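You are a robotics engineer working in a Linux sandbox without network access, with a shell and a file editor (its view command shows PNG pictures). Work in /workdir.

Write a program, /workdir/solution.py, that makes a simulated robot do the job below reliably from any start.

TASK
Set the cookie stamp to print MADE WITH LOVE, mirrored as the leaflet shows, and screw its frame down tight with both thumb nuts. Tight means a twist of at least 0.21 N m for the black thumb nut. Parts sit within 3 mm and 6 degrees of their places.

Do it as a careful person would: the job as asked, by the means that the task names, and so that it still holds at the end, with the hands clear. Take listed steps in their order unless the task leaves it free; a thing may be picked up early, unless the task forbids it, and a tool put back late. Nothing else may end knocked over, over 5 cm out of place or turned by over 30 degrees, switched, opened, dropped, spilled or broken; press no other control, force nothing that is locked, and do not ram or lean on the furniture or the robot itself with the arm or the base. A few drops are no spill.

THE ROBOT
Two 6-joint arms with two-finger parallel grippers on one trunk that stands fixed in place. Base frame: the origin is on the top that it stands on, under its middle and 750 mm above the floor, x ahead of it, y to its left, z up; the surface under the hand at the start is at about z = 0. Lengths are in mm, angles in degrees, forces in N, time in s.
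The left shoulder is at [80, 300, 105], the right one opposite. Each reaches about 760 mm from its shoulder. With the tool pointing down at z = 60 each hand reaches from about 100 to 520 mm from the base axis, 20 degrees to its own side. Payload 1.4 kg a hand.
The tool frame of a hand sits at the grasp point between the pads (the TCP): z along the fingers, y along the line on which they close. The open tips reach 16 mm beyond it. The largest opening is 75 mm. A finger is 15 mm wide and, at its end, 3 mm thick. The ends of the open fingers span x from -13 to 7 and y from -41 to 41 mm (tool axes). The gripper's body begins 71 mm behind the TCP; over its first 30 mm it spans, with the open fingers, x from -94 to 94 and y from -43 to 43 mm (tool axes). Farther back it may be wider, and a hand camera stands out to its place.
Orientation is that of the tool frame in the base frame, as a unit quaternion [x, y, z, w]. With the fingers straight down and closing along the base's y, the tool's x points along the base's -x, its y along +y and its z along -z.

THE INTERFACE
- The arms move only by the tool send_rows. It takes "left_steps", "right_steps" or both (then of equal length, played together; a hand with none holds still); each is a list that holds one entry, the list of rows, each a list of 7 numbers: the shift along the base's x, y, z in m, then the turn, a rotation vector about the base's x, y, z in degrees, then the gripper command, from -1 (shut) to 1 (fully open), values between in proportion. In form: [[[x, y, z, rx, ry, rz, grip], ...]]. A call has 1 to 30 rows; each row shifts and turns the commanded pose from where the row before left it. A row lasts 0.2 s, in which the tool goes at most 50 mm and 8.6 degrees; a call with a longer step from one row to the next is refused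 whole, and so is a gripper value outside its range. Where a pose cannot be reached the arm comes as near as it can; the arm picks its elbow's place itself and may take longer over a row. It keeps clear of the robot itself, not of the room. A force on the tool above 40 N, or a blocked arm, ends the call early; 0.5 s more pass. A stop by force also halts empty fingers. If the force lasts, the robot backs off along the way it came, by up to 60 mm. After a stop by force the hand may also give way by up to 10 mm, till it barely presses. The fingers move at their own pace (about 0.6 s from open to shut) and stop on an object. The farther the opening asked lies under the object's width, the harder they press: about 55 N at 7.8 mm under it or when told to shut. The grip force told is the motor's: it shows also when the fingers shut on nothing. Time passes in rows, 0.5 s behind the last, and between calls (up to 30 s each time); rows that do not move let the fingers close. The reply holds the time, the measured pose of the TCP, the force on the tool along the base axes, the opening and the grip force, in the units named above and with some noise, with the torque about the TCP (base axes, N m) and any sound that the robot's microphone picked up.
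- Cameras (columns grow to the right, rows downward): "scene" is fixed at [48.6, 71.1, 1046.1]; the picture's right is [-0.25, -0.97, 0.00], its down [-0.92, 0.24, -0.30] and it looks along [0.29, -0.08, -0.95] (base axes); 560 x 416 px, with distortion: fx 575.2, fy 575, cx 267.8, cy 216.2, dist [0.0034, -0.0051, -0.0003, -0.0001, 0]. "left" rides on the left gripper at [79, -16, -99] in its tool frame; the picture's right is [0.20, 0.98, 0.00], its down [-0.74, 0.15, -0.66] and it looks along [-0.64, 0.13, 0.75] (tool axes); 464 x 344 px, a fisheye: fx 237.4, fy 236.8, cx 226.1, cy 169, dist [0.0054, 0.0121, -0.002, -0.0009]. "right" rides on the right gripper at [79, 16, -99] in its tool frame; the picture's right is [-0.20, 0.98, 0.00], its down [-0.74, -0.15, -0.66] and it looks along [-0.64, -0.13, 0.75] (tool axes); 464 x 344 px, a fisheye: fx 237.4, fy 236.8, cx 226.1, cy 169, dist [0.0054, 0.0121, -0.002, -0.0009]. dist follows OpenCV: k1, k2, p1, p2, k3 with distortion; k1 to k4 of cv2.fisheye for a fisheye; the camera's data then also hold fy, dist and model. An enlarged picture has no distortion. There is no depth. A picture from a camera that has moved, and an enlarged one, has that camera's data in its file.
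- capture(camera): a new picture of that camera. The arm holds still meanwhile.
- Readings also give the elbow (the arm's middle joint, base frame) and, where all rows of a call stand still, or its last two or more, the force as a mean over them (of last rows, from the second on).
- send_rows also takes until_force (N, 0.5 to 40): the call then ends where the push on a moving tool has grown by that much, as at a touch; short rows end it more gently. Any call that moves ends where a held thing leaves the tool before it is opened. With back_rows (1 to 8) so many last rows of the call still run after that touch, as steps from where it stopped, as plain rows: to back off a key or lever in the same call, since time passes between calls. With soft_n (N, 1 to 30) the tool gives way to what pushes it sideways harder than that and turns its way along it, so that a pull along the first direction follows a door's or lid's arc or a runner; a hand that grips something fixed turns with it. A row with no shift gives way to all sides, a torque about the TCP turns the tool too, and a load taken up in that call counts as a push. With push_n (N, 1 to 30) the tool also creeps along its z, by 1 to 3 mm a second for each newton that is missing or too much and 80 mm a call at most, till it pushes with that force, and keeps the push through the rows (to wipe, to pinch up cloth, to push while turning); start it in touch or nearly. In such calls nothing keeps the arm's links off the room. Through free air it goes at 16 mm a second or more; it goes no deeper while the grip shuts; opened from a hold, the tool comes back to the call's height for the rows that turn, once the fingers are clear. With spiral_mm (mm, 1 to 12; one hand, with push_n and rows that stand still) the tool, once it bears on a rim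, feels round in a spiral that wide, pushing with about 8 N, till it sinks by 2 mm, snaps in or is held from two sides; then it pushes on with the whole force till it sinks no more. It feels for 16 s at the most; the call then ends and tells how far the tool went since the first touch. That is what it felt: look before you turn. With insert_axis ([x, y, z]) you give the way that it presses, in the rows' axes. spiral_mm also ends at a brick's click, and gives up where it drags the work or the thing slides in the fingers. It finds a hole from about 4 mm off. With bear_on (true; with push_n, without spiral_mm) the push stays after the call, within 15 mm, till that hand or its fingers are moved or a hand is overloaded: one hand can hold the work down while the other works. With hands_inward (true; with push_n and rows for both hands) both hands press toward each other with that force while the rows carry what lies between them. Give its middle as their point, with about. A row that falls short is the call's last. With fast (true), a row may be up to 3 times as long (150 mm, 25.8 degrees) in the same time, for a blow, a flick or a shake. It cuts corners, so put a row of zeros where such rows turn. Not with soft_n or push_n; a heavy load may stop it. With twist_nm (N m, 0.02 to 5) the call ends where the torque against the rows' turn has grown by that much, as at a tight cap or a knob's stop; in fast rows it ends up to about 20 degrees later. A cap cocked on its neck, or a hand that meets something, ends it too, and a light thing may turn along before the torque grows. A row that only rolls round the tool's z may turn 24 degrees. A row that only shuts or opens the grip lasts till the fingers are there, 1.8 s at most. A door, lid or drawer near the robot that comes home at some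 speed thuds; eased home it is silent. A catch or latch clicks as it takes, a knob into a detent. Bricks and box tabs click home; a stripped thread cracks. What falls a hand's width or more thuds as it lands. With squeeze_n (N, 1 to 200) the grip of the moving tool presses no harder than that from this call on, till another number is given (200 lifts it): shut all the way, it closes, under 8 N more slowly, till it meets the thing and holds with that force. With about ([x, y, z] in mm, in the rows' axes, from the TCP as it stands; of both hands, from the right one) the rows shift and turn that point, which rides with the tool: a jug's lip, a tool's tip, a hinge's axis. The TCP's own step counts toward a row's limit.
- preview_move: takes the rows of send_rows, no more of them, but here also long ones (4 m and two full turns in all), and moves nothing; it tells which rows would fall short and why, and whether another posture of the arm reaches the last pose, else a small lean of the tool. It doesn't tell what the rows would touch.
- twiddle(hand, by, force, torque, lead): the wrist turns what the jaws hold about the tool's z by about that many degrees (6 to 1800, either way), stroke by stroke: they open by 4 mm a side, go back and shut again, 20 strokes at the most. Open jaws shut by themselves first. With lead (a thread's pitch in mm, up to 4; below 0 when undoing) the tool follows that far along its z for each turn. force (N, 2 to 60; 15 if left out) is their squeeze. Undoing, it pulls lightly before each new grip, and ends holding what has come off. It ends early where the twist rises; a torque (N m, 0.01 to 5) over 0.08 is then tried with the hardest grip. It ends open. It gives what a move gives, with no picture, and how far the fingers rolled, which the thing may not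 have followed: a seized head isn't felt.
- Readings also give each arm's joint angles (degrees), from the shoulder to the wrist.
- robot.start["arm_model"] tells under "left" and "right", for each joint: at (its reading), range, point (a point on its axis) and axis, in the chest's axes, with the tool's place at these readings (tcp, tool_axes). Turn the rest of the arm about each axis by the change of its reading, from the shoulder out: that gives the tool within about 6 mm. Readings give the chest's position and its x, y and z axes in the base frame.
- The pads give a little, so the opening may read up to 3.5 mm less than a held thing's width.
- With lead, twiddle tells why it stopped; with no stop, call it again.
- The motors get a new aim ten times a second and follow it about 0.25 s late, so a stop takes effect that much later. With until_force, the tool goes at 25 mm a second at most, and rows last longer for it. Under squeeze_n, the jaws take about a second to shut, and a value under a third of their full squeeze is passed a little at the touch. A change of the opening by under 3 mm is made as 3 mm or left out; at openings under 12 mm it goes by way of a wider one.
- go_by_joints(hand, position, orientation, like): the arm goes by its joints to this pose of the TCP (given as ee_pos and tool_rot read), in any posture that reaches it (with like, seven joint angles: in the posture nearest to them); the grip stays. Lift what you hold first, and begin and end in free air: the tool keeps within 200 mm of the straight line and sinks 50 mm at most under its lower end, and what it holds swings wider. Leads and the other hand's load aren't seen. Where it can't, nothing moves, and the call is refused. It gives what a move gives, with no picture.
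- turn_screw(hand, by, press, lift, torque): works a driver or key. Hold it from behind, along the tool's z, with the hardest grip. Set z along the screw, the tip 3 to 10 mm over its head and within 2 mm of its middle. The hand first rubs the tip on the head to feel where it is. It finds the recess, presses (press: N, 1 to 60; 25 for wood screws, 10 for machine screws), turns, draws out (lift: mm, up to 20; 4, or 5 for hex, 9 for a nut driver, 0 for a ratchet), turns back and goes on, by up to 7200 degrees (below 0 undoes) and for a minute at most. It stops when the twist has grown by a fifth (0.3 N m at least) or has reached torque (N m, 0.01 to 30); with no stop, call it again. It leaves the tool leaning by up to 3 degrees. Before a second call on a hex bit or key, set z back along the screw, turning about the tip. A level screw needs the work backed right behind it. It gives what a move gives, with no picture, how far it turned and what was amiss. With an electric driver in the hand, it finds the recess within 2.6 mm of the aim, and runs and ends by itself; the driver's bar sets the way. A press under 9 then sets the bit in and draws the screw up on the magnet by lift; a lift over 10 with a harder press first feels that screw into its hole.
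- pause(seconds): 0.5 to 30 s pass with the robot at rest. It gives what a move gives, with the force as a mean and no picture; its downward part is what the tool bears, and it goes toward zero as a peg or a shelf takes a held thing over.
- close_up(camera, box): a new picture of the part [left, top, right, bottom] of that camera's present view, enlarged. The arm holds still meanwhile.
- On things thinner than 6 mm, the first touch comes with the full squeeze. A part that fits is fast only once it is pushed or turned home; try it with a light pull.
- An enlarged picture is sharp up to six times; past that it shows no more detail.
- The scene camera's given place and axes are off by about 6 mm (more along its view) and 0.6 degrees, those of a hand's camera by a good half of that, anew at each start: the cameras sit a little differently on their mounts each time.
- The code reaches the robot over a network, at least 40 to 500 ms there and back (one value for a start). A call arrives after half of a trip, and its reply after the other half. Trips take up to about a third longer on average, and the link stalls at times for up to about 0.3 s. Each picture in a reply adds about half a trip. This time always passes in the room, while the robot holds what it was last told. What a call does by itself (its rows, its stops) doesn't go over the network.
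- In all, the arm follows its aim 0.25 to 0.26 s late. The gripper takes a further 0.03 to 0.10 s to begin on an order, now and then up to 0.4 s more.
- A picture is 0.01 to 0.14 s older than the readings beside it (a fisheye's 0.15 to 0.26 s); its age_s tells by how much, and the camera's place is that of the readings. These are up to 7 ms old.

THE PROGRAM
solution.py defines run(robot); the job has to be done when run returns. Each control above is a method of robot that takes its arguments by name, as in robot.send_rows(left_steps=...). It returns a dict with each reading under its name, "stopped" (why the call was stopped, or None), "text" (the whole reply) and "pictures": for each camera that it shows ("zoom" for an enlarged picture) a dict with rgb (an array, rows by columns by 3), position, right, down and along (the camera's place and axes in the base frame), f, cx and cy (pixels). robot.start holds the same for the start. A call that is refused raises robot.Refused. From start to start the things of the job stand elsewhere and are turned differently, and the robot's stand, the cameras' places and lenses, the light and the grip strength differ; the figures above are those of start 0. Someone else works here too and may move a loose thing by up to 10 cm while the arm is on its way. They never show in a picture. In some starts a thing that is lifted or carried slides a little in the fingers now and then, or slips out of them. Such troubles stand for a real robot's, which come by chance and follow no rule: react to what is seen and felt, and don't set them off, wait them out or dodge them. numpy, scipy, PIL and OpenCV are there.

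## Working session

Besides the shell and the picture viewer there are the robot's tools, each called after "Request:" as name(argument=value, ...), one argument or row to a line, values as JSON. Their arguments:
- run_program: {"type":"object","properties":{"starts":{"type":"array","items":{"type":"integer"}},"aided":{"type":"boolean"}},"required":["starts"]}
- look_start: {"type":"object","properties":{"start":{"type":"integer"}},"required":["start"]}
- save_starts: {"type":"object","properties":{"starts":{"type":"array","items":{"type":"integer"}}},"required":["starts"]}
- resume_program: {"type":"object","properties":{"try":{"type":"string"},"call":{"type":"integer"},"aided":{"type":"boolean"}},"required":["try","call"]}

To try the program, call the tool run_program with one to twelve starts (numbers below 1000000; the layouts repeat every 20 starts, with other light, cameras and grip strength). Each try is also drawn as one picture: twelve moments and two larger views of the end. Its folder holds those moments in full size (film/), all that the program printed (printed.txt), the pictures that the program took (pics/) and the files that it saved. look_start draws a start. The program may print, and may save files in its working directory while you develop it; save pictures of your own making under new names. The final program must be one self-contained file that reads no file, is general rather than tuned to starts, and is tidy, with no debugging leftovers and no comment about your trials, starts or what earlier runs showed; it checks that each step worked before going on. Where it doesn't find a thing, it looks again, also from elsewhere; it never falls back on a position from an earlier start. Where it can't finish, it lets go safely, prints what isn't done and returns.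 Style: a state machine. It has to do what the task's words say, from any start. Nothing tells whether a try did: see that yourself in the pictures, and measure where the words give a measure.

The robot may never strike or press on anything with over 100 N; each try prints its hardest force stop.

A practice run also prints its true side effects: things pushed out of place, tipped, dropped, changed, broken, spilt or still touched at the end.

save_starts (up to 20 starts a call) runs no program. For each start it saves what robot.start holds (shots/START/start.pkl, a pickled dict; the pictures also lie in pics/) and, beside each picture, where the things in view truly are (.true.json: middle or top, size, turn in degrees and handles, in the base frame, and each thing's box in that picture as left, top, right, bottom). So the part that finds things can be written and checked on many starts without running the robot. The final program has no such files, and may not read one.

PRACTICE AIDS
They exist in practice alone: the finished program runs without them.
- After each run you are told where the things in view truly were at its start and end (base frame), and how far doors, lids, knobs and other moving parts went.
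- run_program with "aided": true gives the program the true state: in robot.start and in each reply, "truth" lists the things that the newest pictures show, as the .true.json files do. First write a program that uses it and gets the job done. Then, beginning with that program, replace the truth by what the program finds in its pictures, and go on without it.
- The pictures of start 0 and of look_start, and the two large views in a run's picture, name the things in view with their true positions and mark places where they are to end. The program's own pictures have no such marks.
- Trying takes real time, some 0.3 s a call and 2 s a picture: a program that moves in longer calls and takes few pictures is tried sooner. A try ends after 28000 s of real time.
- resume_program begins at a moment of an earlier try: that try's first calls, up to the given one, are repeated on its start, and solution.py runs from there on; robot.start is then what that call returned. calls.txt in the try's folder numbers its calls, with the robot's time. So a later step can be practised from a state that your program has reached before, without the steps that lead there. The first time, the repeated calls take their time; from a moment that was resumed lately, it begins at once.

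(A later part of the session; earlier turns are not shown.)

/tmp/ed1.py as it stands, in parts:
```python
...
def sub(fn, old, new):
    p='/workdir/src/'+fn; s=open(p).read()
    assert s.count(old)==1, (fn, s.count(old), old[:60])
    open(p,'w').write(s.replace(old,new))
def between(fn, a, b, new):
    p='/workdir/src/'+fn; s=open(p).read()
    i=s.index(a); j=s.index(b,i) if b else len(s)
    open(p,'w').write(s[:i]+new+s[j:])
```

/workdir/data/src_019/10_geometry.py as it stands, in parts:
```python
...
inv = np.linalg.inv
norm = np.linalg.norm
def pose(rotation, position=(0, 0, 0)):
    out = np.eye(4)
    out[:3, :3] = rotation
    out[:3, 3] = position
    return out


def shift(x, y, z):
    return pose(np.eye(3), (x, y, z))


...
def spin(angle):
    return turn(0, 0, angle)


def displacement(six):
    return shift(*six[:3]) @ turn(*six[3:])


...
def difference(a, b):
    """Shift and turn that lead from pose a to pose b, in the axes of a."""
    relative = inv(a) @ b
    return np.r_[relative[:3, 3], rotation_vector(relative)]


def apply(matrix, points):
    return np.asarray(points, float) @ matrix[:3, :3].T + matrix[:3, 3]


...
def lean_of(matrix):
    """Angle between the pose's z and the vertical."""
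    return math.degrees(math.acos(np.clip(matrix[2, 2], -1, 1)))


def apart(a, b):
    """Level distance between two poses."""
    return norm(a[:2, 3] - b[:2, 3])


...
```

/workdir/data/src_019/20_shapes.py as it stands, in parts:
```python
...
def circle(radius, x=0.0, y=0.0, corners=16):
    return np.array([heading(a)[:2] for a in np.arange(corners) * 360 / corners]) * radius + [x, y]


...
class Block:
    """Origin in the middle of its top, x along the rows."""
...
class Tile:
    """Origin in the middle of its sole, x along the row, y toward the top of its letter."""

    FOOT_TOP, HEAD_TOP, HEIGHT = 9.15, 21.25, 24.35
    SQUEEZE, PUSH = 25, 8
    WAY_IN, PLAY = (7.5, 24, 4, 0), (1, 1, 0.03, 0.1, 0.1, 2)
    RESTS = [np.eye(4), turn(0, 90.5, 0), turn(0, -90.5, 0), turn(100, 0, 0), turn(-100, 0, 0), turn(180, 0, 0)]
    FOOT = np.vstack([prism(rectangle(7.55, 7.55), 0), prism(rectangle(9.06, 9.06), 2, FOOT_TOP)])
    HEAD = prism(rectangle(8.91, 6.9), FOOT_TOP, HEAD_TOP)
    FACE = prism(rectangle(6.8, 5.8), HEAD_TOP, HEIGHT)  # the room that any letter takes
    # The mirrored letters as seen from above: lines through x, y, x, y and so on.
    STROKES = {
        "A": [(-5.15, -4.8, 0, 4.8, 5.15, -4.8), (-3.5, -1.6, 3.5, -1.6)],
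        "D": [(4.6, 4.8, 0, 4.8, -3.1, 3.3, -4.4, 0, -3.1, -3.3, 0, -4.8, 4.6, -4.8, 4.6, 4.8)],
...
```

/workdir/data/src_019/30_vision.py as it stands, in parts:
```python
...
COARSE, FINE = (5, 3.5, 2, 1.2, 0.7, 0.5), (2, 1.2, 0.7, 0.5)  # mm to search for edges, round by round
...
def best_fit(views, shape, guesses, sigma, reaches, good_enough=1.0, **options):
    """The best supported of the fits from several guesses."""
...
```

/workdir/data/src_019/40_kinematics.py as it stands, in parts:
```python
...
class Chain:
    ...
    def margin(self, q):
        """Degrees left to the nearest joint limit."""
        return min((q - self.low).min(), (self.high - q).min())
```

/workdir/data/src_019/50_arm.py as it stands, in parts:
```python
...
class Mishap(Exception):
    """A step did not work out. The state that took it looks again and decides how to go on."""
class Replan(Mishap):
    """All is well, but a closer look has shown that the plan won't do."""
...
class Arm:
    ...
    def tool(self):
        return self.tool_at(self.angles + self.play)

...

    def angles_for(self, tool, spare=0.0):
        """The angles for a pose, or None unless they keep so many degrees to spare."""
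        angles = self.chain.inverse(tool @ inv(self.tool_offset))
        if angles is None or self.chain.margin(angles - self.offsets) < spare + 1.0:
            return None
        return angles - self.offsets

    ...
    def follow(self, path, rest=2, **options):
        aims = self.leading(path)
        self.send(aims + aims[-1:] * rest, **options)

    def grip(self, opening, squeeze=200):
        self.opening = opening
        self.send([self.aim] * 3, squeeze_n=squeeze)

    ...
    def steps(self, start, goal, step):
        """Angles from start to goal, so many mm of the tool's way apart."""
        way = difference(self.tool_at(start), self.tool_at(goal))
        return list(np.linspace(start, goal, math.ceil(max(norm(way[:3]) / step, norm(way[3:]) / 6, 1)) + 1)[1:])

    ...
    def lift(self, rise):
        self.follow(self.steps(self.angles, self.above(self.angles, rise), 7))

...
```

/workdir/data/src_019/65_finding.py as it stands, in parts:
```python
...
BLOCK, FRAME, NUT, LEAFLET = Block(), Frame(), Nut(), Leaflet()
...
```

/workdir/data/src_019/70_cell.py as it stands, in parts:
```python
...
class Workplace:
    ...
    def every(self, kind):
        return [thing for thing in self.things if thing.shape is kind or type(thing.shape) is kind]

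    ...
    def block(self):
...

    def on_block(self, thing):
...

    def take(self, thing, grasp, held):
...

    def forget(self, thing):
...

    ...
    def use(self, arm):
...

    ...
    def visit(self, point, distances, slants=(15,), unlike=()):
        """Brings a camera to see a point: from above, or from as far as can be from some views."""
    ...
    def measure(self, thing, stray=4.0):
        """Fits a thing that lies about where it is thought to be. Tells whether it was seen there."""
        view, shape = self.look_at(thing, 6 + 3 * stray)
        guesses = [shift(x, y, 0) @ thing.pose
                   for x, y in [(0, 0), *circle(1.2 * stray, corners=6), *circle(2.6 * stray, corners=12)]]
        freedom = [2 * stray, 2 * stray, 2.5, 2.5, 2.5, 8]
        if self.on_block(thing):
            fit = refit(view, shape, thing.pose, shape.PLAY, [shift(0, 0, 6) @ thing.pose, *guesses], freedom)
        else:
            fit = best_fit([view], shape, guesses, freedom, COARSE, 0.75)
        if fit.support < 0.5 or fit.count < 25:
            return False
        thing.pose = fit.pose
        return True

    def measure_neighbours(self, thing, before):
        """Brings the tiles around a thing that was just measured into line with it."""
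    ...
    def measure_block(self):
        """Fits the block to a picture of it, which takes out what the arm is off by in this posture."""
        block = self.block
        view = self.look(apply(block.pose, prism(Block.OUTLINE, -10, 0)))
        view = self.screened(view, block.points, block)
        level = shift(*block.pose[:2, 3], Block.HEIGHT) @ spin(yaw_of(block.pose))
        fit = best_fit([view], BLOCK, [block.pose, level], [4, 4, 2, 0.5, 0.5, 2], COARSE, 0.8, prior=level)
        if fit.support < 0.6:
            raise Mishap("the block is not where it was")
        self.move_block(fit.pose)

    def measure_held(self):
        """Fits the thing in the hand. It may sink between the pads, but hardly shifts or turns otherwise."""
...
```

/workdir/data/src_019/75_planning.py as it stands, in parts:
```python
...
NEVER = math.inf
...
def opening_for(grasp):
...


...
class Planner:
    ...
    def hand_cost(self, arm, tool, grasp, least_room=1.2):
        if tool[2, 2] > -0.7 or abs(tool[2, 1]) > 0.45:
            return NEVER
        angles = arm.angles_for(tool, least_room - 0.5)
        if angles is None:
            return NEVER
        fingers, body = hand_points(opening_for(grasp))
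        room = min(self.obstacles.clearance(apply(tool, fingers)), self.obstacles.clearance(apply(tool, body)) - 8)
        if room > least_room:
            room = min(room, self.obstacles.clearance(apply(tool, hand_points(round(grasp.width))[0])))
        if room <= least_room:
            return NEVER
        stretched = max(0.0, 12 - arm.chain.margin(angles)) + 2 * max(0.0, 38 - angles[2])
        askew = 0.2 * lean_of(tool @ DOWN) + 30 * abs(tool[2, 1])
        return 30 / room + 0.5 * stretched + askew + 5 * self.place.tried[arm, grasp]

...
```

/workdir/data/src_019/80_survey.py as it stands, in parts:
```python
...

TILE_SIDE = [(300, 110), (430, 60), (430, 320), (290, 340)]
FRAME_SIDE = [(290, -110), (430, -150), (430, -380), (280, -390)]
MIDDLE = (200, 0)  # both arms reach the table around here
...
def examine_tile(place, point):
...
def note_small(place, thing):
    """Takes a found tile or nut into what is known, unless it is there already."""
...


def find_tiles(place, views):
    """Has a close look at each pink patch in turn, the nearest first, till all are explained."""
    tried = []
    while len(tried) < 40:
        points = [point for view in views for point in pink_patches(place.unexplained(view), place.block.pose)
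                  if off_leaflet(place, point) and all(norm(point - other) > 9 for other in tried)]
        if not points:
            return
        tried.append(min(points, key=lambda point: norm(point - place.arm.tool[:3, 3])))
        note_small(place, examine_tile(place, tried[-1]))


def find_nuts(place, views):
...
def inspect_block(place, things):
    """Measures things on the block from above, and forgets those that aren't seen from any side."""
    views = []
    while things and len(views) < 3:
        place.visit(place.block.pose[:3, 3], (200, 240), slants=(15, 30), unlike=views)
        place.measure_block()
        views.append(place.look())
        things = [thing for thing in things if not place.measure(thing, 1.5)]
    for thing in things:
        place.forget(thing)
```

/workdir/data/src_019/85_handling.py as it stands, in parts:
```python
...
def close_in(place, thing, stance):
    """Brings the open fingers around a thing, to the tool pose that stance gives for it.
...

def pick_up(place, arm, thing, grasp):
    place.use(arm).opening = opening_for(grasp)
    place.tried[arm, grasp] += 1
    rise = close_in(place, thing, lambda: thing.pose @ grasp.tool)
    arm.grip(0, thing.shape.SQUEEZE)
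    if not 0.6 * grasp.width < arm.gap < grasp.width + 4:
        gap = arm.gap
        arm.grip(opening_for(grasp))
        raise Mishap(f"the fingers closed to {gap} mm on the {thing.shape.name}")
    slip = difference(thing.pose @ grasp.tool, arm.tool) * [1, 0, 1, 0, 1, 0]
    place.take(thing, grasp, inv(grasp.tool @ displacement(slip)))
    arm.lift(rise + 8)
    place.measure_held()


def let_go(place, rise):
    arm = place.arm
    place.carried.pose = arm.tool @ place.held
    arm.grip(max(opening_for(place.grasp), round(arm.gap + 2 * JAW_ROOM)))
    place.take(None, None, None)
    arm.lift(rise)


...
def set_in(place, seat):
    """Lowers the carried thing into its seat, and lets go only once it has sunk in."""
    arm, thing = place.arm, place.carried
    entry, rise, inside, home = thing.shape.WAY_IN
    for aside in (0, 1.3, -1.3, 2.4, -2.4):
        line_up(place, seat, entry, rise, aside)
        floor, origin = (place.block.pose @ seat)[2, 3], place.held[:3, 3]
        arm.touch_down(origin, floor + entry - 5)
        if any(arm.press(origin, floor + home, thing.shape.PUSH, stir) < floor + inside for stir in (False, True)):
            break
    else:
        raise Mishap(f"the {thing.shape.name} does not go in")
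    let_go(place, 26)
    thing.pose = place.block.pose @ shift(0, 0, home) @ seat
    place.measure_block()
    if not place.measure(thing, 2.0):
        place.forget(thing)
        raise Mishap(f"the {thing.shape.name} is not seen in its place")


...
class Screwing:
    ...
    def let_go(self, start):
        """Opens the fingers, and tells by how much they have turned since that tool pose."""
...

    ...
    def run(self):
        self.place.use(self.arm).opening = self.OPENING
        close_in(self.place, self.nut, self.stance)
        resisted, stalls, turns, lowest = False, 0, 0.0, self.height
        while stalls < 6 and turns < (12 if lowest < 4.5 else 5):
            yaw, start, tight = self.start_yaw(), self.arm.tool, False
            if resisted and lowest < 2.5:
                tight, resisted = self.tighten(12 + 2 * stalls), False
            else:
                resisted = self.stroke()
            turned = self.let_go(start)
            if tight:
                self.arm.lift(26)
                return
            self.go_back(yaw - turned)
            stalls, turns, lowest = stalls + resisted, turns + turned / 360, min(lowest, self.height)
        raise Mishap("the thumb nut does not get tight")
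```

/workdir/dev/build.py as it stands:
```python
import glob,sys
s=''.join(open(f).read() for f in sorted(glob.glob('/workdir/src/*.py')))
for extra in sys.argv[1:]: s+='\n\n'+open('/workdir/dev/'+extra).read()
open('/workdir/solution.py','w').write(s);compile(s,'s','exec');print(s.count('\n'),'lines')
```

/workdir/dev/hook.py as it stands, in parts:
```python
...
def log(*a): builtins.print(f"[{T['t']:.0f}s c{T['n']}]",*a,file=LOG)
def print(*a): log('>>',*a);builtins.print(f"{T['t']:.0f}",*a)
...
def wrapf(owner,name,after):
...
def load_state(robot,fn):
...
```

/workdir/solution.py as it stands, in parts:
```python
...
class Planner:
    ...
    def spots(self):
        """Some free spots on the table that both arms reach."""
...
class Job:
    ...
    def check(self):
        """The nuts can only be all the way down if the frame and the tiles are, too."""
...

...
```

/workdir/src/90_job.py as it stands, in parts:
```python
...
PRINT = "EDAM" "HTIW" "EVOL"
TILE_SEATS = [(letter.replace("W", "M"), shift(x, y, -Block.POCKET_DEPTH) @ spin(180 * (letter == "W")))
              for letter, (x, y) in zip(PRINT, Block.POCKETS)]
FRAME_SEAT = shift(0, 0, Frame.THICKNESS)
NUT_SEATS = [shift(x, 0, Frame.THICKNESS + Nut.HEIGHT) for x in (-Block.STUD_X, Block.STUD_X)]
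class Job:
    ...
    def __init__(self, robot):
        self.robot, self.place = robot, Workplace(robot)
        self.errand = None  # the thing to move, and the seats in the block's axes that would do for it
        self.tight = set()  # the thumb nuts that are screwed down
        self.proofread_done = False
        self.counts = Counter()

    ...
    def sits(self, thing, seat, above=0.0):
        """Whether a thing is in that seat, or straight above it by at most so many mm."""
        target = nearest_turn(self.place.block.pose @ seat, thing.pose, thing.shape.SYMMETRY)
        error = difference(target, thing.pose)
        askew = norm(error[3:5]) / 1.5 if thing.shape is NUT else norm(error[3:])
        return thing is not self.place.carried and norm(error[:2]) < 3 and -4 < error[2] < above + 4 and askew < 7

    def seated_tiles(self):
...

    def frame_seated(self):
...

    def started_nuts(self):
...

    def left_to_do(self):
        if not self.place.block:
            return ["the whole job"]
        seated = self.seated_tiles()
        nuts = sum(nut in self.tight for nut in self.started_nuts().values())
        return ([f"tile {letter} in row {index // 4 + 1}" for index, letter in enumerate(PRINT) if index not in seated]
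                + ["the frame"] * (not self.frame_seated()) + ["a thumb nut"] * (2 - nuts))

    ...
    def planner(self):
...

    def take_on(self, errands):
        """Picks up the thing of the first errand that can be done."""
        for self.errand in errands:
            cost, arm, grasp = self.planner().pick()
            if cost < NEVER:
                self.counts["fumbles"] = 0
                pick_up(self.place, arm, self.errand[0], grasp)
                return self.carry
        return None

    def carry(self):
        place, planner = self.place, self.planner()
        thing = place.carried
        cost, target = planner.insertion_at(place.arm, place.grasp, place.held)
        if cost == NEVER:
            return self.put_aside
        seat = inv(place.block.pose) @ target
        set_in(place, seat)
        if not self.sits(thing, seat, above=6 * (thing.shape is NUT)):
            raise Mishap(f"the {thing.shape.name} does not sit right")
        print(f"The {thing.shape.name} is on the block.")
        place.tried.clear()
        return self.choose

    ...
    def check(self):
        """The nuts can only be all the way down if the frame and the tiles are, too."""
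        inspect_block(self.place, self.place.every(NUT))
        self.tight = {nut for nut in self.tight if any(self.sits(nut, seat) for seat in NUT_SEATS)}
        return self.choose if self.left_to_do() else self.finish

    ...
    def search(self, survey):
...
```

```bash
cd /workdir && cat /tmp/ed1.py && cat > /tmp/e.py <<'E'
exec(open('/tmp/ed1.py').read())
sub('50_arm.py','''    def angles_for(self, tool, spare=0.0):''','''    def margin(self, angles):
        """Degrees left to the nearest joint limit, which holds for the readings as well as the true angles."""
        return min(self.chain.margin(angles), self.chain.margin(angles + self.offsets) + 1)

    def angles_for(self, tool, spare=0.0):''')
sub('50_arm.py','self.chain.margin(angles - self.offsets) < spare + 1.0','self.margin(angles - self.offsets) < spare + 1.0')
sub('75_planning.py','12 - arm.chain.margin(angles)','12 - arm.margin(angles)')
sub('70_cell.py','''        fit = best_fit([view], BLOCK, [block.pose, level], [4, 4, 2, 0.5, 0.5, 2], COARSE, 0.8, prior=level)
''','''        guesses = [block.pose] + [level @ shift(x, y, 0) for x, y in [(0, 0), (3, 0), (-3, 0), *circle(6, corners=4)]]
        fit = best_fit([view], BLOCK, guesses, [4, 4, 2, 0.5, 0.5, 2], COARSE, 0.97, prior=level)
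''')
sub('70_cell.py','''        thing.pose = fit.pose
        return True

''','''        thing.pose = self.bedded(fit.pose, view.eye) if isinstance(shape, Tile) and self.on_block(thing) else fit.pose
        return True

    def bedded(self, tile, eye):
        """A camera misjudges distances, but an upright tile that is well inside a pocket stands on its floor."""
        above = apply(inv(self.block.pose), tile[:3, 3])[2] + Block.POCKET_DEPTH
        sight = eye - apply(tile, [0, 0, Tile.HEAD_TOP])
        return shift(*-sight * above / sight[2]) @ tile if above < 4 and lean_of(tile) < 7 else tile

''')
sub('80_survey.py','''    tried = []
    while len(tried) < 40:''','''    tried, known = [], place.every(Tile)
    while len(tried) < 40:''')
sub('80_survey.py','''        if not points:
            return
        tried.append(min(points, key=lambda point: norm(point - place.arm.tool[:3, 3])))
        note_small(place, examine_tile(place, tried[-1]))
''','''        if not points:
            break
        tried.append(min(points, key=lambda point: norm(point - place.arm.tool[:3, 3])))
        note_small(place, examine_tile(place, tried[-1]))
    inspect_block(place, [tile for tile in place.every(Tile) if tile not in known and place.on_block(tile)])
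''')
sub('80_survey.py','''        place.visit(place.block.pose[:3, 3], (200, 240), slants=(15, 30), unlike=views)
''','''        place.visit(np.mean([thing.middle for thing in things], axis=0), (190, 230), slants=(15, 30), unlike=views)
''')
between('85_handling.py','def pick_up(','def let_go(','''def pick_up(place, thing, grasp, rise):
    """Shuts the fingers that stand around a thing and lifts it, unless the block comes along."""
    arm, from_block = place.arm, place.on_block(thing)
    arm.grip(0, thing.shape.SQUEEZE)
    if not 0.6 * grasp.width < arm.gap < grasp.width + 4:
        gap = arm.gap
        arm.grip(opening_for(grasp))
        raise Mishap(f"the fingers closed to {gap} mm on the {thing.shape.name}")
    slip = difference(thing.pose @ grasp.tool, arm.tool) * [1, 0, 1, 0, 1, 0]
    place.take(thing, grasp, inv(grasp.tool @ displacement(slip)))
    if from_block:
        work_loose(place)
    arm.lift(rise + 8)
    place.measure_held()


def work_loose(place):
    """Lifts the gripped thing a little off the block, and leaves it there if the block comes along."""
    arm, thing = place.arm, place.carried
    start, seat = arm.angles, inv(place.block.pose) @ thing.pose
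    arm.lift(12)
    with contextlib.suppress(Mishap):
        place.measure_block()
        if (arm.tool @ place.held)[2, 3] - (place.block.pose @ seat)[2, 3] > 5:
            return
    arm.follow(arm.steps(arm.angles, start, 2.5))
    let_go(place, 26)
    raise Mishap(f"the {thing.shape.name} does not come off the block")


''')
sub('90_job.py','''        self.tight = set()''','''        self.grasp = None  # how that thing is to be taken
        self.tight = set()''')
sub('90_job.py','norm(error[:2]) < 3 and','norm(error[:2]) < 4 and')
sub('90_job.py','''    def left_to_do(self):''','''    def in_place(self, thing):
        if thing.shape is FRAME:
            return self.frame_seated()
        return thing in (*self.seated_tiles().values(), *self.started_nuts().values())

    def left_to_do(self):''')
between('90_job.py','    def take_on(','    def carry(','''    def take_on(self, errands):
        """Settles on the first errand that can be done."""
        for self.errand in errands:
            cost, arm, self.grasp = self.planner().pick()
            if cost < NEVER:
                self.place.use(arm).opening = opening_for(self.grasp)
                self.place.tried[arm, self.grasp] += 1
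                self.counts["fumbles"] = 0
                return self.pick
        return None

    def pick(self):
        """Takes the thing, unless the close look on the way shows it to be in its place after all."""
        thing, _ = self.errand
        rise = close_in(self.place, thing, lambda: thing.pose @ self.grasp.tool)
        if self.in_place(thing):
            self.place.arm.lift(rise)
            return self.choose
        pick_up(self.place, thing, self.grasp, rise)
        return self.carry

''')
sub('90_job.py','''        inspect_block(self.place, self.place.every(NUT))
''','''        for nut in sorted(self.place.every(NUT), key=lambda nut: apart(nut.pose, self.place.arm.tool)):
            inspect_block(self.place, [nut])
''')
E
python /tmp/e.py && python dev/build.py hook.py && grep -n "pick_up\|def circle" -A0 src/*.py dev/hook.py dev/t_*.py; sed -n 1,20p src/20_shapes.py
```

```text
import re
def sub(fn, old, new):
    p='/workdir/src/'+fn; s=open(p).read()
    assert s.count(old)==1, (fn, s.count(old), old[:60])
    open(p,'w').write(s.replace(old,new))
def between(fn, a, b, new):
    p='/workdir/src/'+fn; s=open(p).read()
    i=s.index(a); j=s.index(b,i) if b else len(s)
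    open(p,'w').write(s[:i]+new+s[j:])
2363 lines
src/20_shapes.py:18:def circle(radius, x=0.0, y=0.0, corners=16):
--
src/85_handling.py:56:def pick_up(place, thing, grasp, rise):
--
src/90_job.py:150:        pick_up(self.place, thing, self.grasp, rise)
# ----------------------------------------------------------------------------------------------
# The shapes of things. "parts" gives convex pieces with a label, in the order to paint them in.
# "edges" names the borders between labels that show in a picture, with the tint that falls from
# the inside to the outside (None: any change). "solids" are what a hand has to keep clear of.
# WAY_IN holds heights above a part's seat: where it enters, how far above that it hovers first,
# below which it is surely in, and where it comes to rest. PLAY tells how it can stray on the block.
# ----------------------------------------------------------------------------------------------

BLOCKED = 255  # the label of what hides other things, and has no edges to go by
PINK, WOOD, DARK = (1, -2, 1), (0.5, 0.7, -1.2), (-0.5, -0.4, 0)
NOT_PINK, NOT_WOOD, NOT_STEEL = (-1, 2, -1), (-0.5, -0.7, 1.2), (0.3, -0.2, -1)


def rectangle(half_x, half_y, x=0.0, y=0.0):
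    return np.array([[-1, -1], [1, -1], [1, 1], [-1, 1]]) * [half_x, half_y] + [x, y]


def circle(radius, x=0.0, y=0.0, corners=16):
    return np.array([heading(a)[:2] for a in np.arange(corners) * 360 / corners]) * radius + [x, y]
```

```bash
cd /workdir && cat > /tmp/e.py <<'E'
exec(open('/tmp/ed1.py').read())
sub('90_job.py','''            self.place.arm.lift(rise)
            return self.choose
''','''            raise Replan(f"the {thing.shape.name} is in its place after all")
''')
E
python /tmp/e.py; w(){ awk -v a=$2 -v b=$3 '{t=substr($1,2)+0; if(t>=a&&t<=b)print}' runs/021_start$1/log.txt; }; echo == 61; w 61 1775 2100 | grep -E "PICK|overviews|>>|fit#.*nut|SCREW" | cut -c1-120 | head -40; w 61 2098 2600 | grep -E "SCREW|STROKE" | cut -c1-60 | tr '\n' ';' | sed 's/\[[^]]*\]//g' | cut -c1-900; echo; echo == 78; w 78 614 910 | grep -E "PICK|overviews|>>|grip|fit#.*tile" | cut -c1-130; echo == 66; w 66 861 1095 | grep -E "PICK|overviews|>>|press|lined" | cut -c1-130
```

```text
== 61
[1775s c700] >> The thumb nut is tight.
[1809s c715] overviews # 240
[1825s c720]     fit#242 thumb nut 0.51/301 [324.8 -28.3  50.6] yaw -83.5 lean 51.8
[1844s c725]     fit#243 thumb nut 0.37/415 [405.   65.1   9.8] yaw -75.7 lean 60.5
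[1860s c730]     fit#244 thumb nut 0.37/369 [ 119.4 -304.4   19. ] yaw -6.4 lean 89.3
[1883s c736]     fit#245 thumb nut 0.03/401 [ 89.8 100.9  18.6] yaw -151.8 lean 90.5
[1903s c741]     fit#246 thumb nut 0.19/519 [ 276.3 -237.1    6.1] yaw 85.2 lean 90.0
[1919s c745]     fit#247 thumb nut 0.26/467 [ 483.9 -281.1   30.3] yaw -69.3 lean 81.2
[1936s c750]     fit#248 thumb nut 0.45/415 [321.2 483.  -65. ] yaw -74.9 lean 67.4
[1991s c767] overviews # 249
[2006s c772]     fit#251 thumb nut 0.54/323 [324.3 -27.   52. ] yaw -50.1 lean 52.1
[2022s c776]     fit#252 thumb nut 0.14/271 [374.6  85.1  30.1] yaw 105.6 lean 40.7
[2039s c781]     fit#253 thumb nut 0.96/383 [ 274.7 -480.8   23.8] yaw 6.0 lean 1.0
[2039s c781] PICK thumb nut [ 274.7 -480.8   25. ] 8 right (24.4, [-0.01, -0.02, -1.0]) cpu 112
[2048s c784]     fit#254 thumb nut 0.91/195 [ 274.7 -480.4   23. ] yaw 5.6 lean 1.0
[2058s c789]     fit#255 thumb nut 0.77/120 [ 273.3 -479.4   50.9] yaw 5.4 lean 1.3
[2069s c792]     fit#256 thumb nut 0.90/120 [324.4 -27.   76.1] yaw -96.4 lean 0.6
[2098s c808]     fit#263 thumb nut 0.79/200 [328.4 -27.   51.2] yaw -97.1 lean 0.5
[2098s c808]     fit#264 thumb nut 0.79/200 [328.4 -27.   51.2] yaw -97.1 lean 0.5
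[2098s c808] >> The thumb nut is on the block.
[2098s c808] SCREW right 0 -215 -395
 SCREW right 0 -215 -395;   STROKE 177 h 6.3     STROKE 179 h 9.2     STROKE 179 h 8.7     STROKE 180 h 8.3     STROKE 179 h 7.8     STROKE 179 h 7.6     STROKE 180 h 6.9     STROKE 179 h 3.5     STROKE 179 h 2.5     STROKE 179 h 5.4     STROKE 180 h 2.3     STROKE 178 h 4.6     STROKE 9 h 4.0     STROKE 16 h 1.2  [0.13, 0.0;

== 78
[614s c298]     fit#111 tile M 0.99/186 [317.1 -58.1  19.5] yaw 11.5 lean 0.3
[614s c298] >> The tile M is on the block.
[654s c314] overviews # 112
[664s c317]     fit#114 tile with its letter hidden 0.96/162 [390.2  80.6  -2.8] yaw 33.4 lean 0.3
[668s c319]     fit#115 tile with its letter hidden 0.98/199 [445.6 130.3   1.8] yaw 88.7 lean 0.5
[671s c321]     fit#116 tile with its letter hidden 0.99/165 [447.1 276.6   1.1] yaw 88.8 lean 1.0
[674s c323]     fit#117 tile with its letter hidden 0.99/160 [396.9 327.7   0.7] yaw 88.8 lean 1.2
[677s c325]     fit#118 tile with its letter hidden 0.92/189 [394.  377.4  -4.3] yaw 159.0 lean 1.0
[680s c327]     fit#119 tile with its letter hidden 1.00/157 [294.9 217.4  -2.4] yaw 65.2 lean 0.9
[683s c329]     fit#120 tile with its letter hidden 0.97/150 [323.4 161.7   1.5] yaw 33.4 lean 0.3
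[719s c345] overviews # 121
[728s c348]     fit#123 tile with its letter hidden 0.99/159 [389.7  80.5  -2.5] yaw 33.5 lean 0.7
[732s c350]     fit#124 tile with its letter hidden 1.00/200 [445.7 130.4   1.3] yaw 88.7 lean 0.5
[736s c352]     fit#125 tile with its letter hidden 0.50/197 [509.1 218.8   2.1] yaw 2.4 lean 4.4
[745s c355]     fit#126 tile with its letter hidden 0.32/194 [508.9 221.3   0.9] yaw 2.0 lean 0.6
[748s c357]     fit#127 tile with its letter hidden 0.42/197 [512.6 215.1 -10.8] yaw 2.6 lean 5.4
[748s c357]     fit#128 tile with its letter hidden 0.93/428 [498.7 217.1   6.1] yaw 39.4 lean 88.1
[753s c359]     fit#129 tile with its letter hidden 0.98/205 [447.  277.8   1.4] yaw 88.8 lean 0.8
[756s c361]     fit#130 tile with its letter hidden 0.97/189 [397.7 328.2   1.8] yaw 88.7 lean 0.9
[758s c363]     fit#131 tile with its letter hidden 0.98/148 [394.3 377.1  -2.1] yaw 159.1 lean 0.6
[762s c365]     fit#132 tile with its letter hidden 1.00/138 [296.  217.7  -1.2] yaw 65.1 lean 0.9
[765s c367]     fit#133 tile with its letter hidden 0.98/183 [324.  161.8   3.1] yaw 33.7 lean 0.1
[765s c367] PICK tile with its letter hidden [498.7 217.1   9.2] 354 left (18.0, [0.37, 0.03, -0.93]) cpu 28
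[773s c370]     fit#134 tile with its letter hidden 1.00/126 [498.9 213.7   6.1] yaw 163.5 lean 91.2
[783s c374]     grip (0, 25) 17.2 tool [502.1 213.1  20.7] F [-0.6 -0.2  0.6]
[786s c376]     fit#135 tile with its letter hidden 0.90/71 [496.9 213.6  35.4] yaw 168.0 lean 92.8
[803s c383]     grip (27,) 27.4 tool [182.9 -25.7  25.5] F [-0.5  0.4  0.2]
[808s c386]     fit#136 tile with its letter hidden 0.63/156 [192.9 -18.8   2.6] yaw 30.2 lean 6.8
[815s c388]     fit#137 tile with its letter hidden 0.29/205 [191.2 -20.    0.3] yaw 43.3 lean 2.1
[821s c390]     fit#138 tile with its letter hidden 0.48/189 [191.1 -19.7  -1.4] yaw 30.1 lean 2.9
[821s c390]     fit#139 tile with its letter hidden 0.93/482 [182.  -25.4  11.2] yaw 113.9 lean 89.6
[821s c390] PICK tile with its letter hidden [182.  -25.4   9.7] 76 left (18.0, [-0.46, -0.2, -0.87]) cpu 30
[829s c393]     fit#140 tile with its letter hidden 1.00/157 [180.6 -25.4   9.9] yaw -158.0 lean 91.1
[835s c396]     grip (0, 25) 17.2 tool [190.4 -18.7  23.1] F [ 0.5 -0.6  0.5]
[838s c398]     fit#141 tile with its letter hidden 0.88/89 [179.5 -23.4  45.6] yaw -176.2 lean 90.9
[858s c406]     grip (27,) 27.4 tool [192.6 -10.6  18.9] F [ 1.  -1.1  0.2]
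[865s c409]     fit#142 tile with its letter hidden 1.00/156 [189.3 -15.5   0.2] yaw 59.3 lean 0.3
[865s c409] PICK tile I [189.3 -15.5   0.1] 15 right (13.7, [0.08, 0.15, -0.99]) cpu 31
[878s c413]     fit#143 tile I 0.98/213 [190.7 -12.7   1.3] yaw 60.5 lean 1.1
[884s c416]     grip (0, 25) 13.2 tool [190.  -17.3  31.3] F [ 0.2 -1.2 -0.3]
[887s c418]     fit#144 tile I 0.85/117 [191.5 -14.3  32.3] yaw 60.1 lean 0.6
[894s c421]     fit#145 tile I 0.82/120 [338.2 -52.8  49.4] yaw 11.6 lean 0.4
[905s c428]     grip (23,) 23.4 tool [337.2 -54.8  48.2] F [ 0.4  0.3 -0.6]
[907s c431]     fit#149 tile I 0.79/154 [339.4 -53.7  20. ] yaw 12.2 lean 0.2
[907s c431] >> The tile I is on the block.
[907s c431] PICK tile E [394.3 377.1   0.1] 21 left (13.7, [0.15, -0.05, -0.99]) cpu 31
== 66
[861s c415] >> The tile H is on the block.
[861s c415] PICK tile T [432.7 257.5   4.1] 23 left (13.7, [0.04, 0.35, -0.94]) cpu 24
[920s c439] PICK tile T [189.1 -17.2   0.2] 15 right (13.7, [0.13, 0.07, -0.99]) cpu 24
[970s c459]     lined up [ 0.4 -0.   0.   0.2 -0.2 -0.1]
[976s c462]     press above aim 5.1 8 False [1.5, 1.3, 14.0] [-0.06, 0.15, 0.03]
[983s c464]     press above aim 4.5 8 True [0.0, 0.5, 13.8] [0.0, 0.11, 0.01]
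[993s c470]     lined up [ 1.1  0.5  0.   0.2 -0.2  0.1]
[999s c473]     press above aim 4.6 8 False [2.9, 2.7, 14.4] [-0.05, 0.15, -0.03]
[1005s c475]     press above aim 4.8 8 True [1.6, 2.1, 14.9] [-0.04, 0.16, 0.06]
[1023s c485]     lined up [-1.   0.7 -0.   0.2 -0.1 -0. ]
[1029s c488]     press above aim 4.5 8 False [2.0, 2.5, 15.1] [-0.05, 0.15, 0.01]
[1035s c490]     press above aim 4.3 8 True [-3.2, -2.4, 10.2] [0.02, 0.03, 0.04]
[1049s c498]     lined up [ 2.1  0.5  0.   0.1 -0.2 -0.1]
[1054s c501]     press above aim 4.8 8 False [1.1, 1.7, 13.6] [0.01, 0.13, 0.02]
[1061s c503]     press above aim 4.8 8 True [-0.3, -0.2, 13.5] [-0.03, 0.13, 0.0]
[1086s c517]     lined up [-2.3 -0.5 -0.   0.1 -0.2 -0.3]
[1092s c520]     press above aim -3.6 8 False [-2.5, 0.0, 8.9] [0.12, -0.02, -0.02]
[1095s c524] >> The tile T is on the block.
[1095s c524] PICK tile I [395.3 238.4   4.2] 39 left (13.7, [-0.01, -0.48, -0.88]) cpu 25
```

```bash
cd /workdir && cat > /tmp/t6.py <<'E'
import re,glob,numpy as np
ok={4:[],8:[]};bad={4:[],8:[]}
for run in sorted(glob.glob('/workdir/runs/021_*')+glob.glob('/workdir/runs/018_*')):
    L=open(run+'/log.txt').read().split('\n');out=[];n=0
    for i,l in enumerate(L):
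        if 'lined up [' in l: n+=1
        m=re.search(r'press above aim (\S+) (\d)',l)
        if m:
            good='grip' in L[i+1];(ok if good else bad)[int(m[2])].append(float(m[1]))
            if good: out.append(str(n)+('s' if 'True' in l else ''));n=0
    print(run[-11:],' '.join(out))
for k in ok: print(k,'ok',np.percentile(ok[k],[0,5,50,95,99,100]),'bad',np.sort(bad[k]))
E
python /tmp/t6.py;  awk '{t=substr($1,2)+0; if(t>=945&&t<=1090)print}' runs/021_start66/log.txt | grep -E "fit#|held" | cut -c1-100 | head -30; python dev/show.py a.png 021_start61:240 021_start78:112 >/dev/null
```

```text
018_start10 1 1 1 1 1 1 1 1 1 1 1 2 1s 1 1
018_start11 1 1 1 1 1 1 1 1 2s 1 1 1 1 1 1
018_start13 1 1 1 1 1 1 1 1 1 1 1
018_start14 1 1 1 2s 1 3 1
018_start15 1 1 1 1 1 3 1 3 1 1 1 1 1 1 1s
018_start16 1 1 1 1 1 3 1 1 1 1 1 1 1 1 1s
018_start19 1 1 1 1 1 1 1 1 1 1 1 1 1 1 1
018_start26 1 1 1 1 1 1s 1 1 1 1 1 1 1 1 1 1
018_start28 1 1 1 1 1 1 1 1 1 1 1 1 1 1 1s
018_start32 1 1 1 1 1 1 1 1 1 1 3 1 2 1 2
018_start38 1 1 1 1 1 1 1 1 1 1 1 1 1 1 1
/018_start4 1 1 1 1 1 1 1 1 1 1 1 1 1 3 1
021_start60 1 1 1 1 1 1 1 1 1 1 1 1 2 3 1
021_start61 1 1 1 1 1 3 1 1 1 1 1 1 1s 1 1
021_start62 3 1 1 1 1 1 1 1 1 1 3 1 1 1s 1s
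021_start63 1 1 1 1 1 1 1 1 1 1 1 1 1 1 1
021_start65 1 1 1 1 1 1 1 1 1 1 1 1 1 1 1
021_start66 1 3 1 1 2 5 2 1
021_start67 1 1 1 1 1 1 3 1 1 3 1 1 3 1 1
021_start69 1s 1 1 1 1 1 3 1 1 1 1 1 1 1 1
021_start73 1 1 1 4 1 1 2 1 1 1 1 2 1 1 1
021_start74 1 1 1 1 1 1 1 1 1 1 1 1 1 1 1
021_start77 1 1 1 1 1 1 1 1 1 1 3 1 2 1 1s
021_start78 1 1 1 1 1 1 1 1 1 1 1 1 1 1 1
4 ok [-1.8   -1.485 -0.55   3.165  4.259  4.7  ] bad [ 4.1  4.5  4.9  4.9  5.   5.1  5.5  5.5  5.6  5.8  6.1  6.1  6.1  6.1
  6.1  6.2  6.8  8.7  8.9  9.4 10.  10.6 12.7 12.8 12.8 13.3 14.1 14.2]
8 ok [-4.7 -3.4 -1.6  0.   0.5  2.4] bad [ 4.3  4.4  4.5  4.5  4.5  4.6  4.6  4.8  4.8  4.8  4.8  4.8  4.9  5.
  5.   5.   5.1  5.1  5.1  5.1  5.2  5.3  5.3  5.4  5.4  5.4  5.5  5.5
  5.5  5.5  5.6  5.6  5.6  5.7  5.7  5.8  5.8  5.8  5.8  5.9  5.9  5.9
  5.9  6.   6.1  6.1  6.2  6.2  6.2  6.2  6.2  6.3  6.3  6.3  6.4  6.4
  6.4  6.4  6.4  6.4  6.5  6.5  6.5  6.6  6.6  6.6  6.6  6.6  6.7  6.7
  6.7  6.7  6.8  6.8  7.1  7.3  7.6  8.1  8.3  8.4 10.1 10.2 18.6 18.9]
[954s c451]     fit#154 tile T 0.84/116 [192.7 -14.8  34.1] yaw -151.4 lean 2.3
[954s c451]     fit#155 tile T 0.84/116 [192.7 -14.8  34.1] yaw -151.4 lean 2.3
[954s c451]     held vs grasp [-1.9 -0.1  1.9 -0.5  2.3 -0. ]
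[963s c454]     fit#156 tile T 0.82/119 [425.9 -43.1  47. ] yaw -99.0 lean 0.8
[963s c454]     held vs grasp [-1.8 -0.1  1.9 -0.5  2.4 -0.1]
[963s c455]     fit#157 block 1.00/450 [425.6 -53.9  28.5] yaw -98.3 lean 0.1
[967s c457]     fit#158 block 1.00/432 [425.2 -53.7  28.4] yaw -98.6 lean 0.2
[970s c459]     fit#159 block 1.00/432 [424.8 -53.1  28.4] yaw -98.4 lean 0.2
[989s c467]     fit#160 tile T 0.75/120 [425.2 -45.1  50. ] yaw -99.0 lean 2.4
[989s c467]     fit#161 tile T 0.75/120 [425.4 -44.6  49.8] yaw -98.5 lean 0.4
[989s c467]     held vs grasp [-1.7 -0.   1.7 -0.6  2.9 -0. ]
[989s c468]     fit#162 block 1.00/450 [424.7 -52.7  28.6] yaw -98.1 lean 0.1
[993s c470]     fit#163 block 1.00/431 [424.7 -53.1  28.6] yaw -98.6 lean 0.3
[1012s c478]     fit#164 tile T 0.76/121 [427.4 -43.   51.8] yaw -98.8 lean 0.4
[1012s c478]     held vs grasp [-1.7 -0.1  1.5 -0.6  3.1  0. ]
[1012s c479]     fit#165 block 1.00/447 [425.7 -54.3  28.6] yaw -98.3 lean 0.1
[1015s c481]     fit#166 block 1.00/425 [425.4 -54.   28.7] yaw -98.6 lean 0.1
[1019s c483]     fit#167 block 1.00/428 [425.3 -53.4  28.7] yaw -98.5 lean 0.3
[1023s c485]     fit#168 block 1.00/428 [425.6 -54.2  28.6] yaw -98.6 lean 0.1
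[1041s c493]     fit#169 tile T 0.72/122 [427.5 -46.   52.9] yaw -98.6 lean 0.4
[1041s c493]     held vs grasp [-1.5 -0.1  1.4 -0.6  3.5  0.1]
[1041s c494]     fit#170 block 1.00/446 [425.5 -54.   28.5] yaw -98.3 lean 0.1
[1045s c496]     fit#171 block 0.99/411 [425.3 -53.9  28.6] yaw -98.5 lean 0.2
[1049s c498]     fit#172 block 1.00/433 [425.3 -54.1  28.4] yaw -98.5 lean 0.0
[1067s c506]     fit#173 tile T 0.74/121 [428.  -43.8  51.9] yaw -98.7 lean 0.3
[1067s c506]     held vs grasp [-1.4 -0.1  1.2 -0.6  3.8  0.1]
[1067s c507]     fit#174 block 1.00/451 [426.  -55.   28.5] yaw -98.5 lean 0.2
[1071s c509]     fit#175 block 1.00/430 [425.7 -54.3  28.6] yaw -98.4 lean 0.2
[1075s c511]     fit#176 block 0.99/427 [425.5 -54.2  28.7] yaw -98.7 lean 0.1
[1078s c513]     fit#177 block 1.00/437 [426.  -54.5  28.7] yaw -98.5 lean 0.3
```

View /workdir/view/a.png

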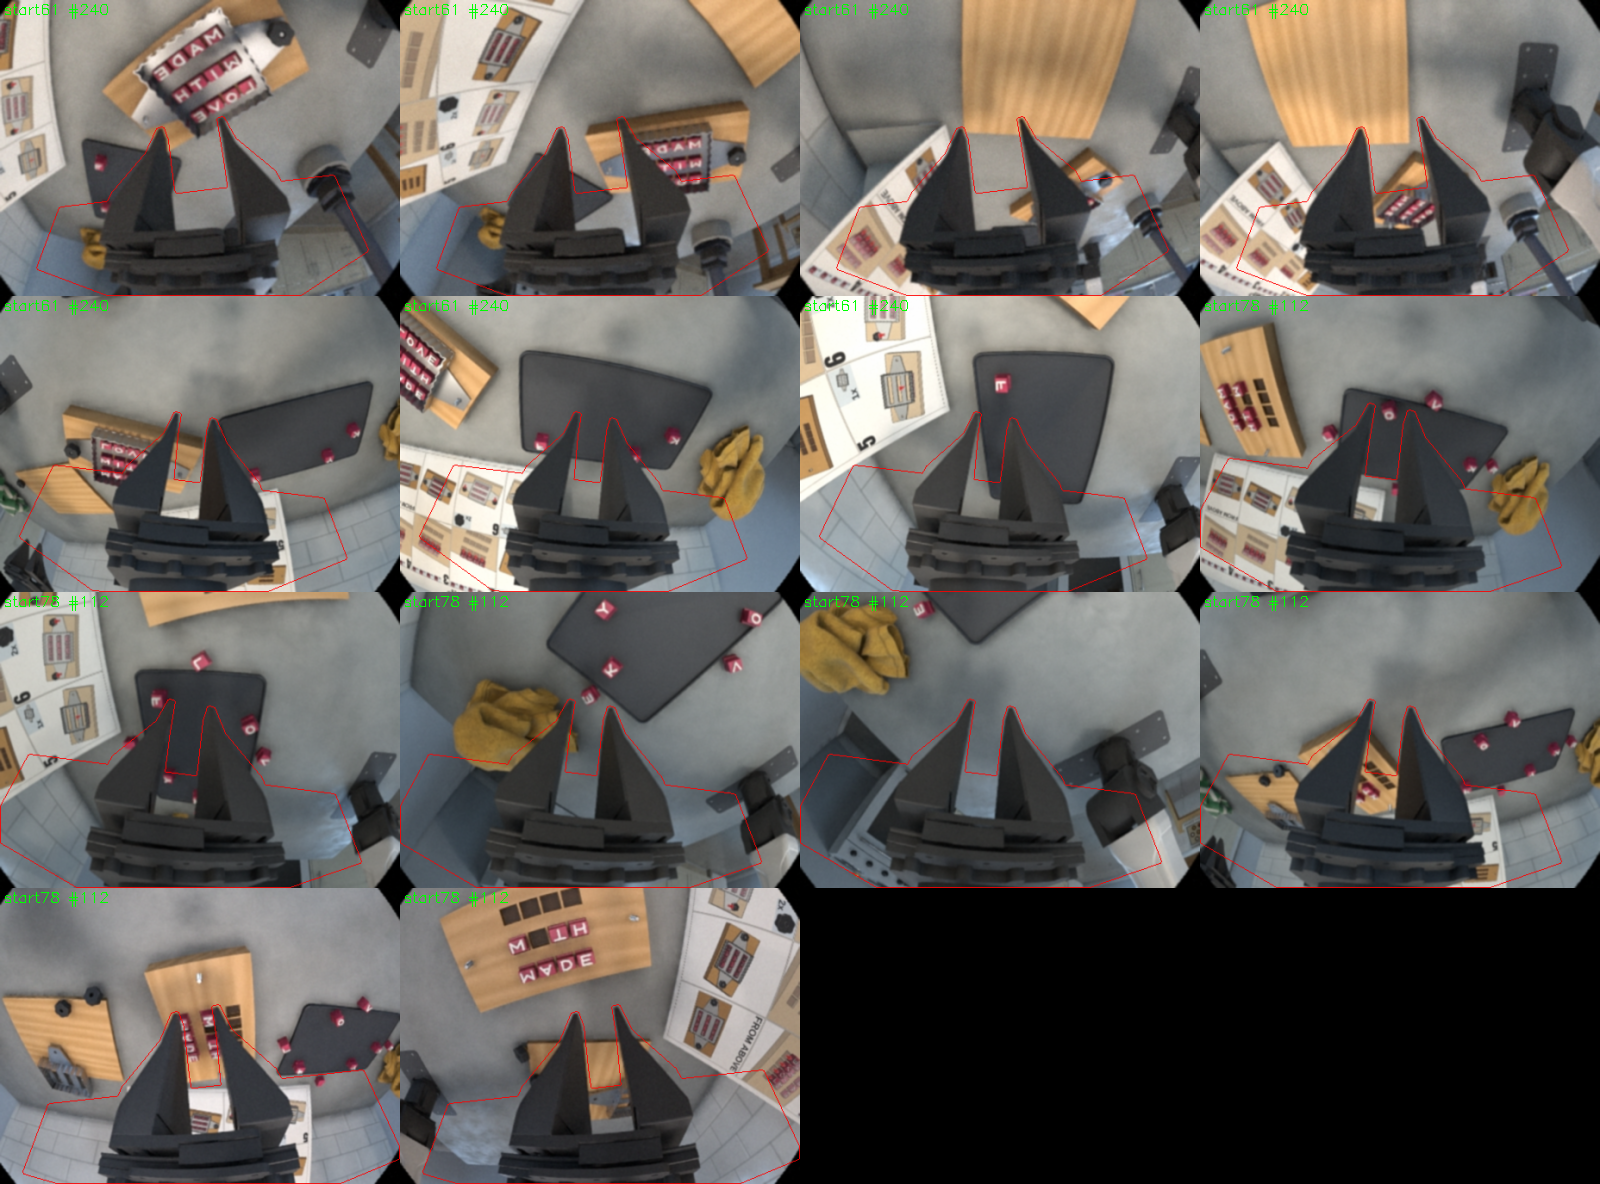

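```bash
cd /workdir && cat > /tmp/e.py <<'E'
exec(open('/tmp/ed1.py').read())
sub('80_survey.py','TILE_SIDE = [(300, 110), (430, 60), (430, 320), (290, 340)]','TILE_SIDE = [(300, 110), (430, 60), (480, 200), (430, 330), (370, 440), (290, 310)]')
sub('80_survey.py','FRAME_SIDE = [(290, -110), (430, -150), (430, -380), (280, -390)]','FRAME_SIDE = [(290, -110), (430, -150), (430, -380), (300, -480), (280, -330)]')
sub('85_handling.py','(0, 1.3, -1.3, 2.4, -2.4)','(0, -1.3, 1.3, -2.4, 2.4)')
sub('20_shapes.py','(7.5, 24, 4, 0)','(7.5, 24, 3.2, 0)')
sub('85_handling.py','if resisted and lowest < 2.5:','if resisted and lowest < 2 + 0.6 * stalls:')
E
python /tmp/e.py && python dev/build.py hook.py && python -m pyflakes solution.py 2>/dev/null | head
cp -r src data/src_022; sed -n 1,25p dev/t_plan.py | cut -c1-220; cat dev/state.py | cut -c1-250
```

```text
2362 lines
from lib import *
import glob
class FakeRobot:
    def __init__(s,k): s.start=pickle.load(open(f'/workdir/shots/{k}/start.pkl','rb'))
def truth_of(k):
    seen={}
    for f in glob.glob(f'/workdir/shots/{k}/pics/*.true.json'):
        for t in json.load(open(f))['things']: seen[tuple(t['centre'])]=t
    return list(seen.values())
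def build(k):
    w=Workplace(FakeRobot(k))
    for t in truth_of(k):
        n=t['name'];c=np.array(t['centre']);z0=t['foot_top_z'][0]
        if 'block' in n: w.things.insert(0,Thing(BLOCK,nearest_turn(shift(*c[:2],28)@spin(t['yaw']),spin(-90),180)))
        elif 'tile' in n:
            ax=spin(t['yaw'])@Tile.RESTS[{0:0,90:1,99:3}.get(t['tilt'],3)]
            w.things.append(Thing(TILES[n[7].upper()],resting(TILES[None],ax,[c[0],c[1],max(z0,0)])))
        elif 'frame' in n: w.things.append(Thing(FRAME,shift(*c[:2],12)@spin(t['yaw'])))
        elif 'nut' in n: w.things.append(Thing(NUT,shift(*c)@spin(t['yaw'])@turn(t['tilt'],0,0)@shift(0,0,7.5)))
    return w
if __name__=='__main__':
  for k in map(int,sys.argv[1:]) if sys.argv[1:] else range(20):
    w=build(k);B=w.block.pose;out=[];t0=time.time()
    def go(th,tg):
        log=''
import sys; sys.path.insert(0,'/workdir/dev')
from show import *
def load_state(fn):
    d=pickle.load(open(fn,'rb'));job=Job.__new__(Job)
    class R0: start=pickle.load(open('/workdir/shots/0/start.pkl','rb'))
    job.__init__(R0);p=job.place
    for a,s,c in zip(p.arms,d['arms'],d['chains']): a.__dict__.update(s);a.chain.__dict__.update(c)
    p.arm=p.arms[d['arm']];p.things=[Thing(SHAPES[n],P) for n,P in d['things']];return job
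```

```bash
cd /workdir && cat > /tmp/t7.py <<'E'
import sys; sys.path.insert(0,'/workdir/dev')
from state import *
import glob,re
from multiprocessing import Pool
def one(run):
    fs=sorted(glob.glob(run+'/state_*.pkl'),key=lambda f:int(re.findall(r'(\d+)\.pkl',f)[0]))
    job=load_state(fs[0]);p=job.place;out=[]
    for t in p.every(Tile)+p.every(FRAME)+p.every(NUT):
        if isinstance(t.shape,Tile):
            if t.shape.letter and t.shape.letter not in PRINT: continue
            seats=[s@spin(y) for l,s in TILE_SEATS if l==t.shape.letter for y in range(0,360,t.shape.SYMMETRY)]
        elif t.shape is FRAME: seats=[FRAME_SEAT,FRAME_SEAT@spin(180)]
        else: seats=[s@spin(y) for s in NUT_SEATS for y in range(0,360,30)]
        job.errand=(t,seats);out.append('%.0f'%job.planner().pick()[0])
    job=load_state(fs[-1]);p=job.place;sc=[]
    for n in job.started_nuts().values():
        try: s=Screwing(p,n);sc.append(s.first-s.last)
        except Mishap: sc.append(None)
    return run[-7:]+' '+' '.join(out)+f' {sc}'
with Pool(6) as P: print('\n'.join(P.map(one,sorted(glob.glob('/workdir/runs/021_*')+glob.glob('/workdir/runs/018_*')))))
E
OMP_NUM_THREADS=1 python /tmp/t7.py
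cat > dev/inject.py <<'E'
# ---- fault injection (development only) ----
START=int(os.getcwd().split('start')[-1]);DONE=Counter()
_in=Job.in_place
def _in_place(job,t):
    if DONE['force']: DONE['force']-=1;log('INJECT not in place');return False
    return _in(job,t)
Job.in_place=_in_place
def _inj_carry(r,job):
    t=job.errand[0]
    if START==81 and isinstance(t.shape,Tile) and job.place.on_block(t):
        DONE['t']+=1
        if DONE['t'] in (2,4): log('INJECT tile');t.pose=shift(0,0,6)@t.pose;DONE['force']=int(DONE['t']==4)
        if DONE['t']==7: log('INJECT forget');job.place.forget(t)
wrapf(Job,'carry',_inj_carry)
def _inj_screw(r,job):
    if START==89:
        DONE['n']+=1
        if DONE['n']==2:
            n=next(iter(job.tight));log('INJECT nut');n.pose=shift(0,0,11)@n.pose;job.tight.discard(n);DONE['force']=1
wrapf(Job,'screw',_inj_screw)
E
python dev/build.py hook.py inject.py
```

```text
start10 24 23 21 23 24 24 20 15 15 21 22 15 6 9 10 [180, 180]
start11 75 22 12 15 19 15 31 15 35 21 15 20 6 8 10 [180, 180]
start13 11 35 11 39 47 23 11 11 11 24 14 21 6 12 9 []
start14 inf 15 15 11 368 11 10 20 12 20 21 23 6 9 8 []
start15 40 35 39 25 38 40 15 22 22 18 11 20 7 28 10 [180, 180]
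start16 13 36 39 15 21 40 12 22 19 19 24 25 10 8 13 [180, 180]
start19 17 13 25 35 36 11 15 21 15 11 16 20 6 8 56 [180, 180]
start26 43 24 17 25 43 22 24 20 16 21 25 353 7 45 12 [180, 180]
start28 15 15 10 10 10 11 10 345 14 15 349 16 7 9 14 [180, 180]
start32 18 21 16 74 10 23 22 50 15 38 11 353 7 10 30 [180, 180]
start38 20 22 21 22 11 15 15 15 15 17 14 9 35 8 [180, 180]
_start4 15 72 26 37 24 24 36 18 18 36 15 25 6 9 9 [180, 180]
start60 23 18 24 21 21 21 21 27 21 15 360 20 6 9 [180, 180]
start61 23 20 12 17 10 12 13 10 16 12 17 12 6 9 [180, 180]
start62 15 11 12 11 12 11 11 17 14 22 14 13 6 9 8 [180, 180]
start63 10 11 11 10 32 10 14 11 39 inf 10 6 8 9 [180, 180]
start65 76 15 35 10 35 15 12 12 35 15 16 6 9 8 [180, 180]
start66 44 24 17 25 43 22 24 20 16 21 25 354 7 41 12 []
start67 13 28 13 11 12 12 36 inf 14 20 12 6 8 9 [180, 180]
start69 11 11 11 17 10 11 10 13 13 11 18 6 56 10 [180, 180]
start73 11 35 12 40 48 23 11 11 23 10 12 21 6 9 9 [180, 180]
start74 26 19 15 11 11 10 20 12 16 20 15 351 6 9 8 [180, 180]
start77 21 14 49 12 29 11 11 20 35 13 10 22 6 8 7 [180, 180]
start78 20 21 21 11 16 15 17 16 18 16 25 9 34 8 [180, 180]
2384 lines
```

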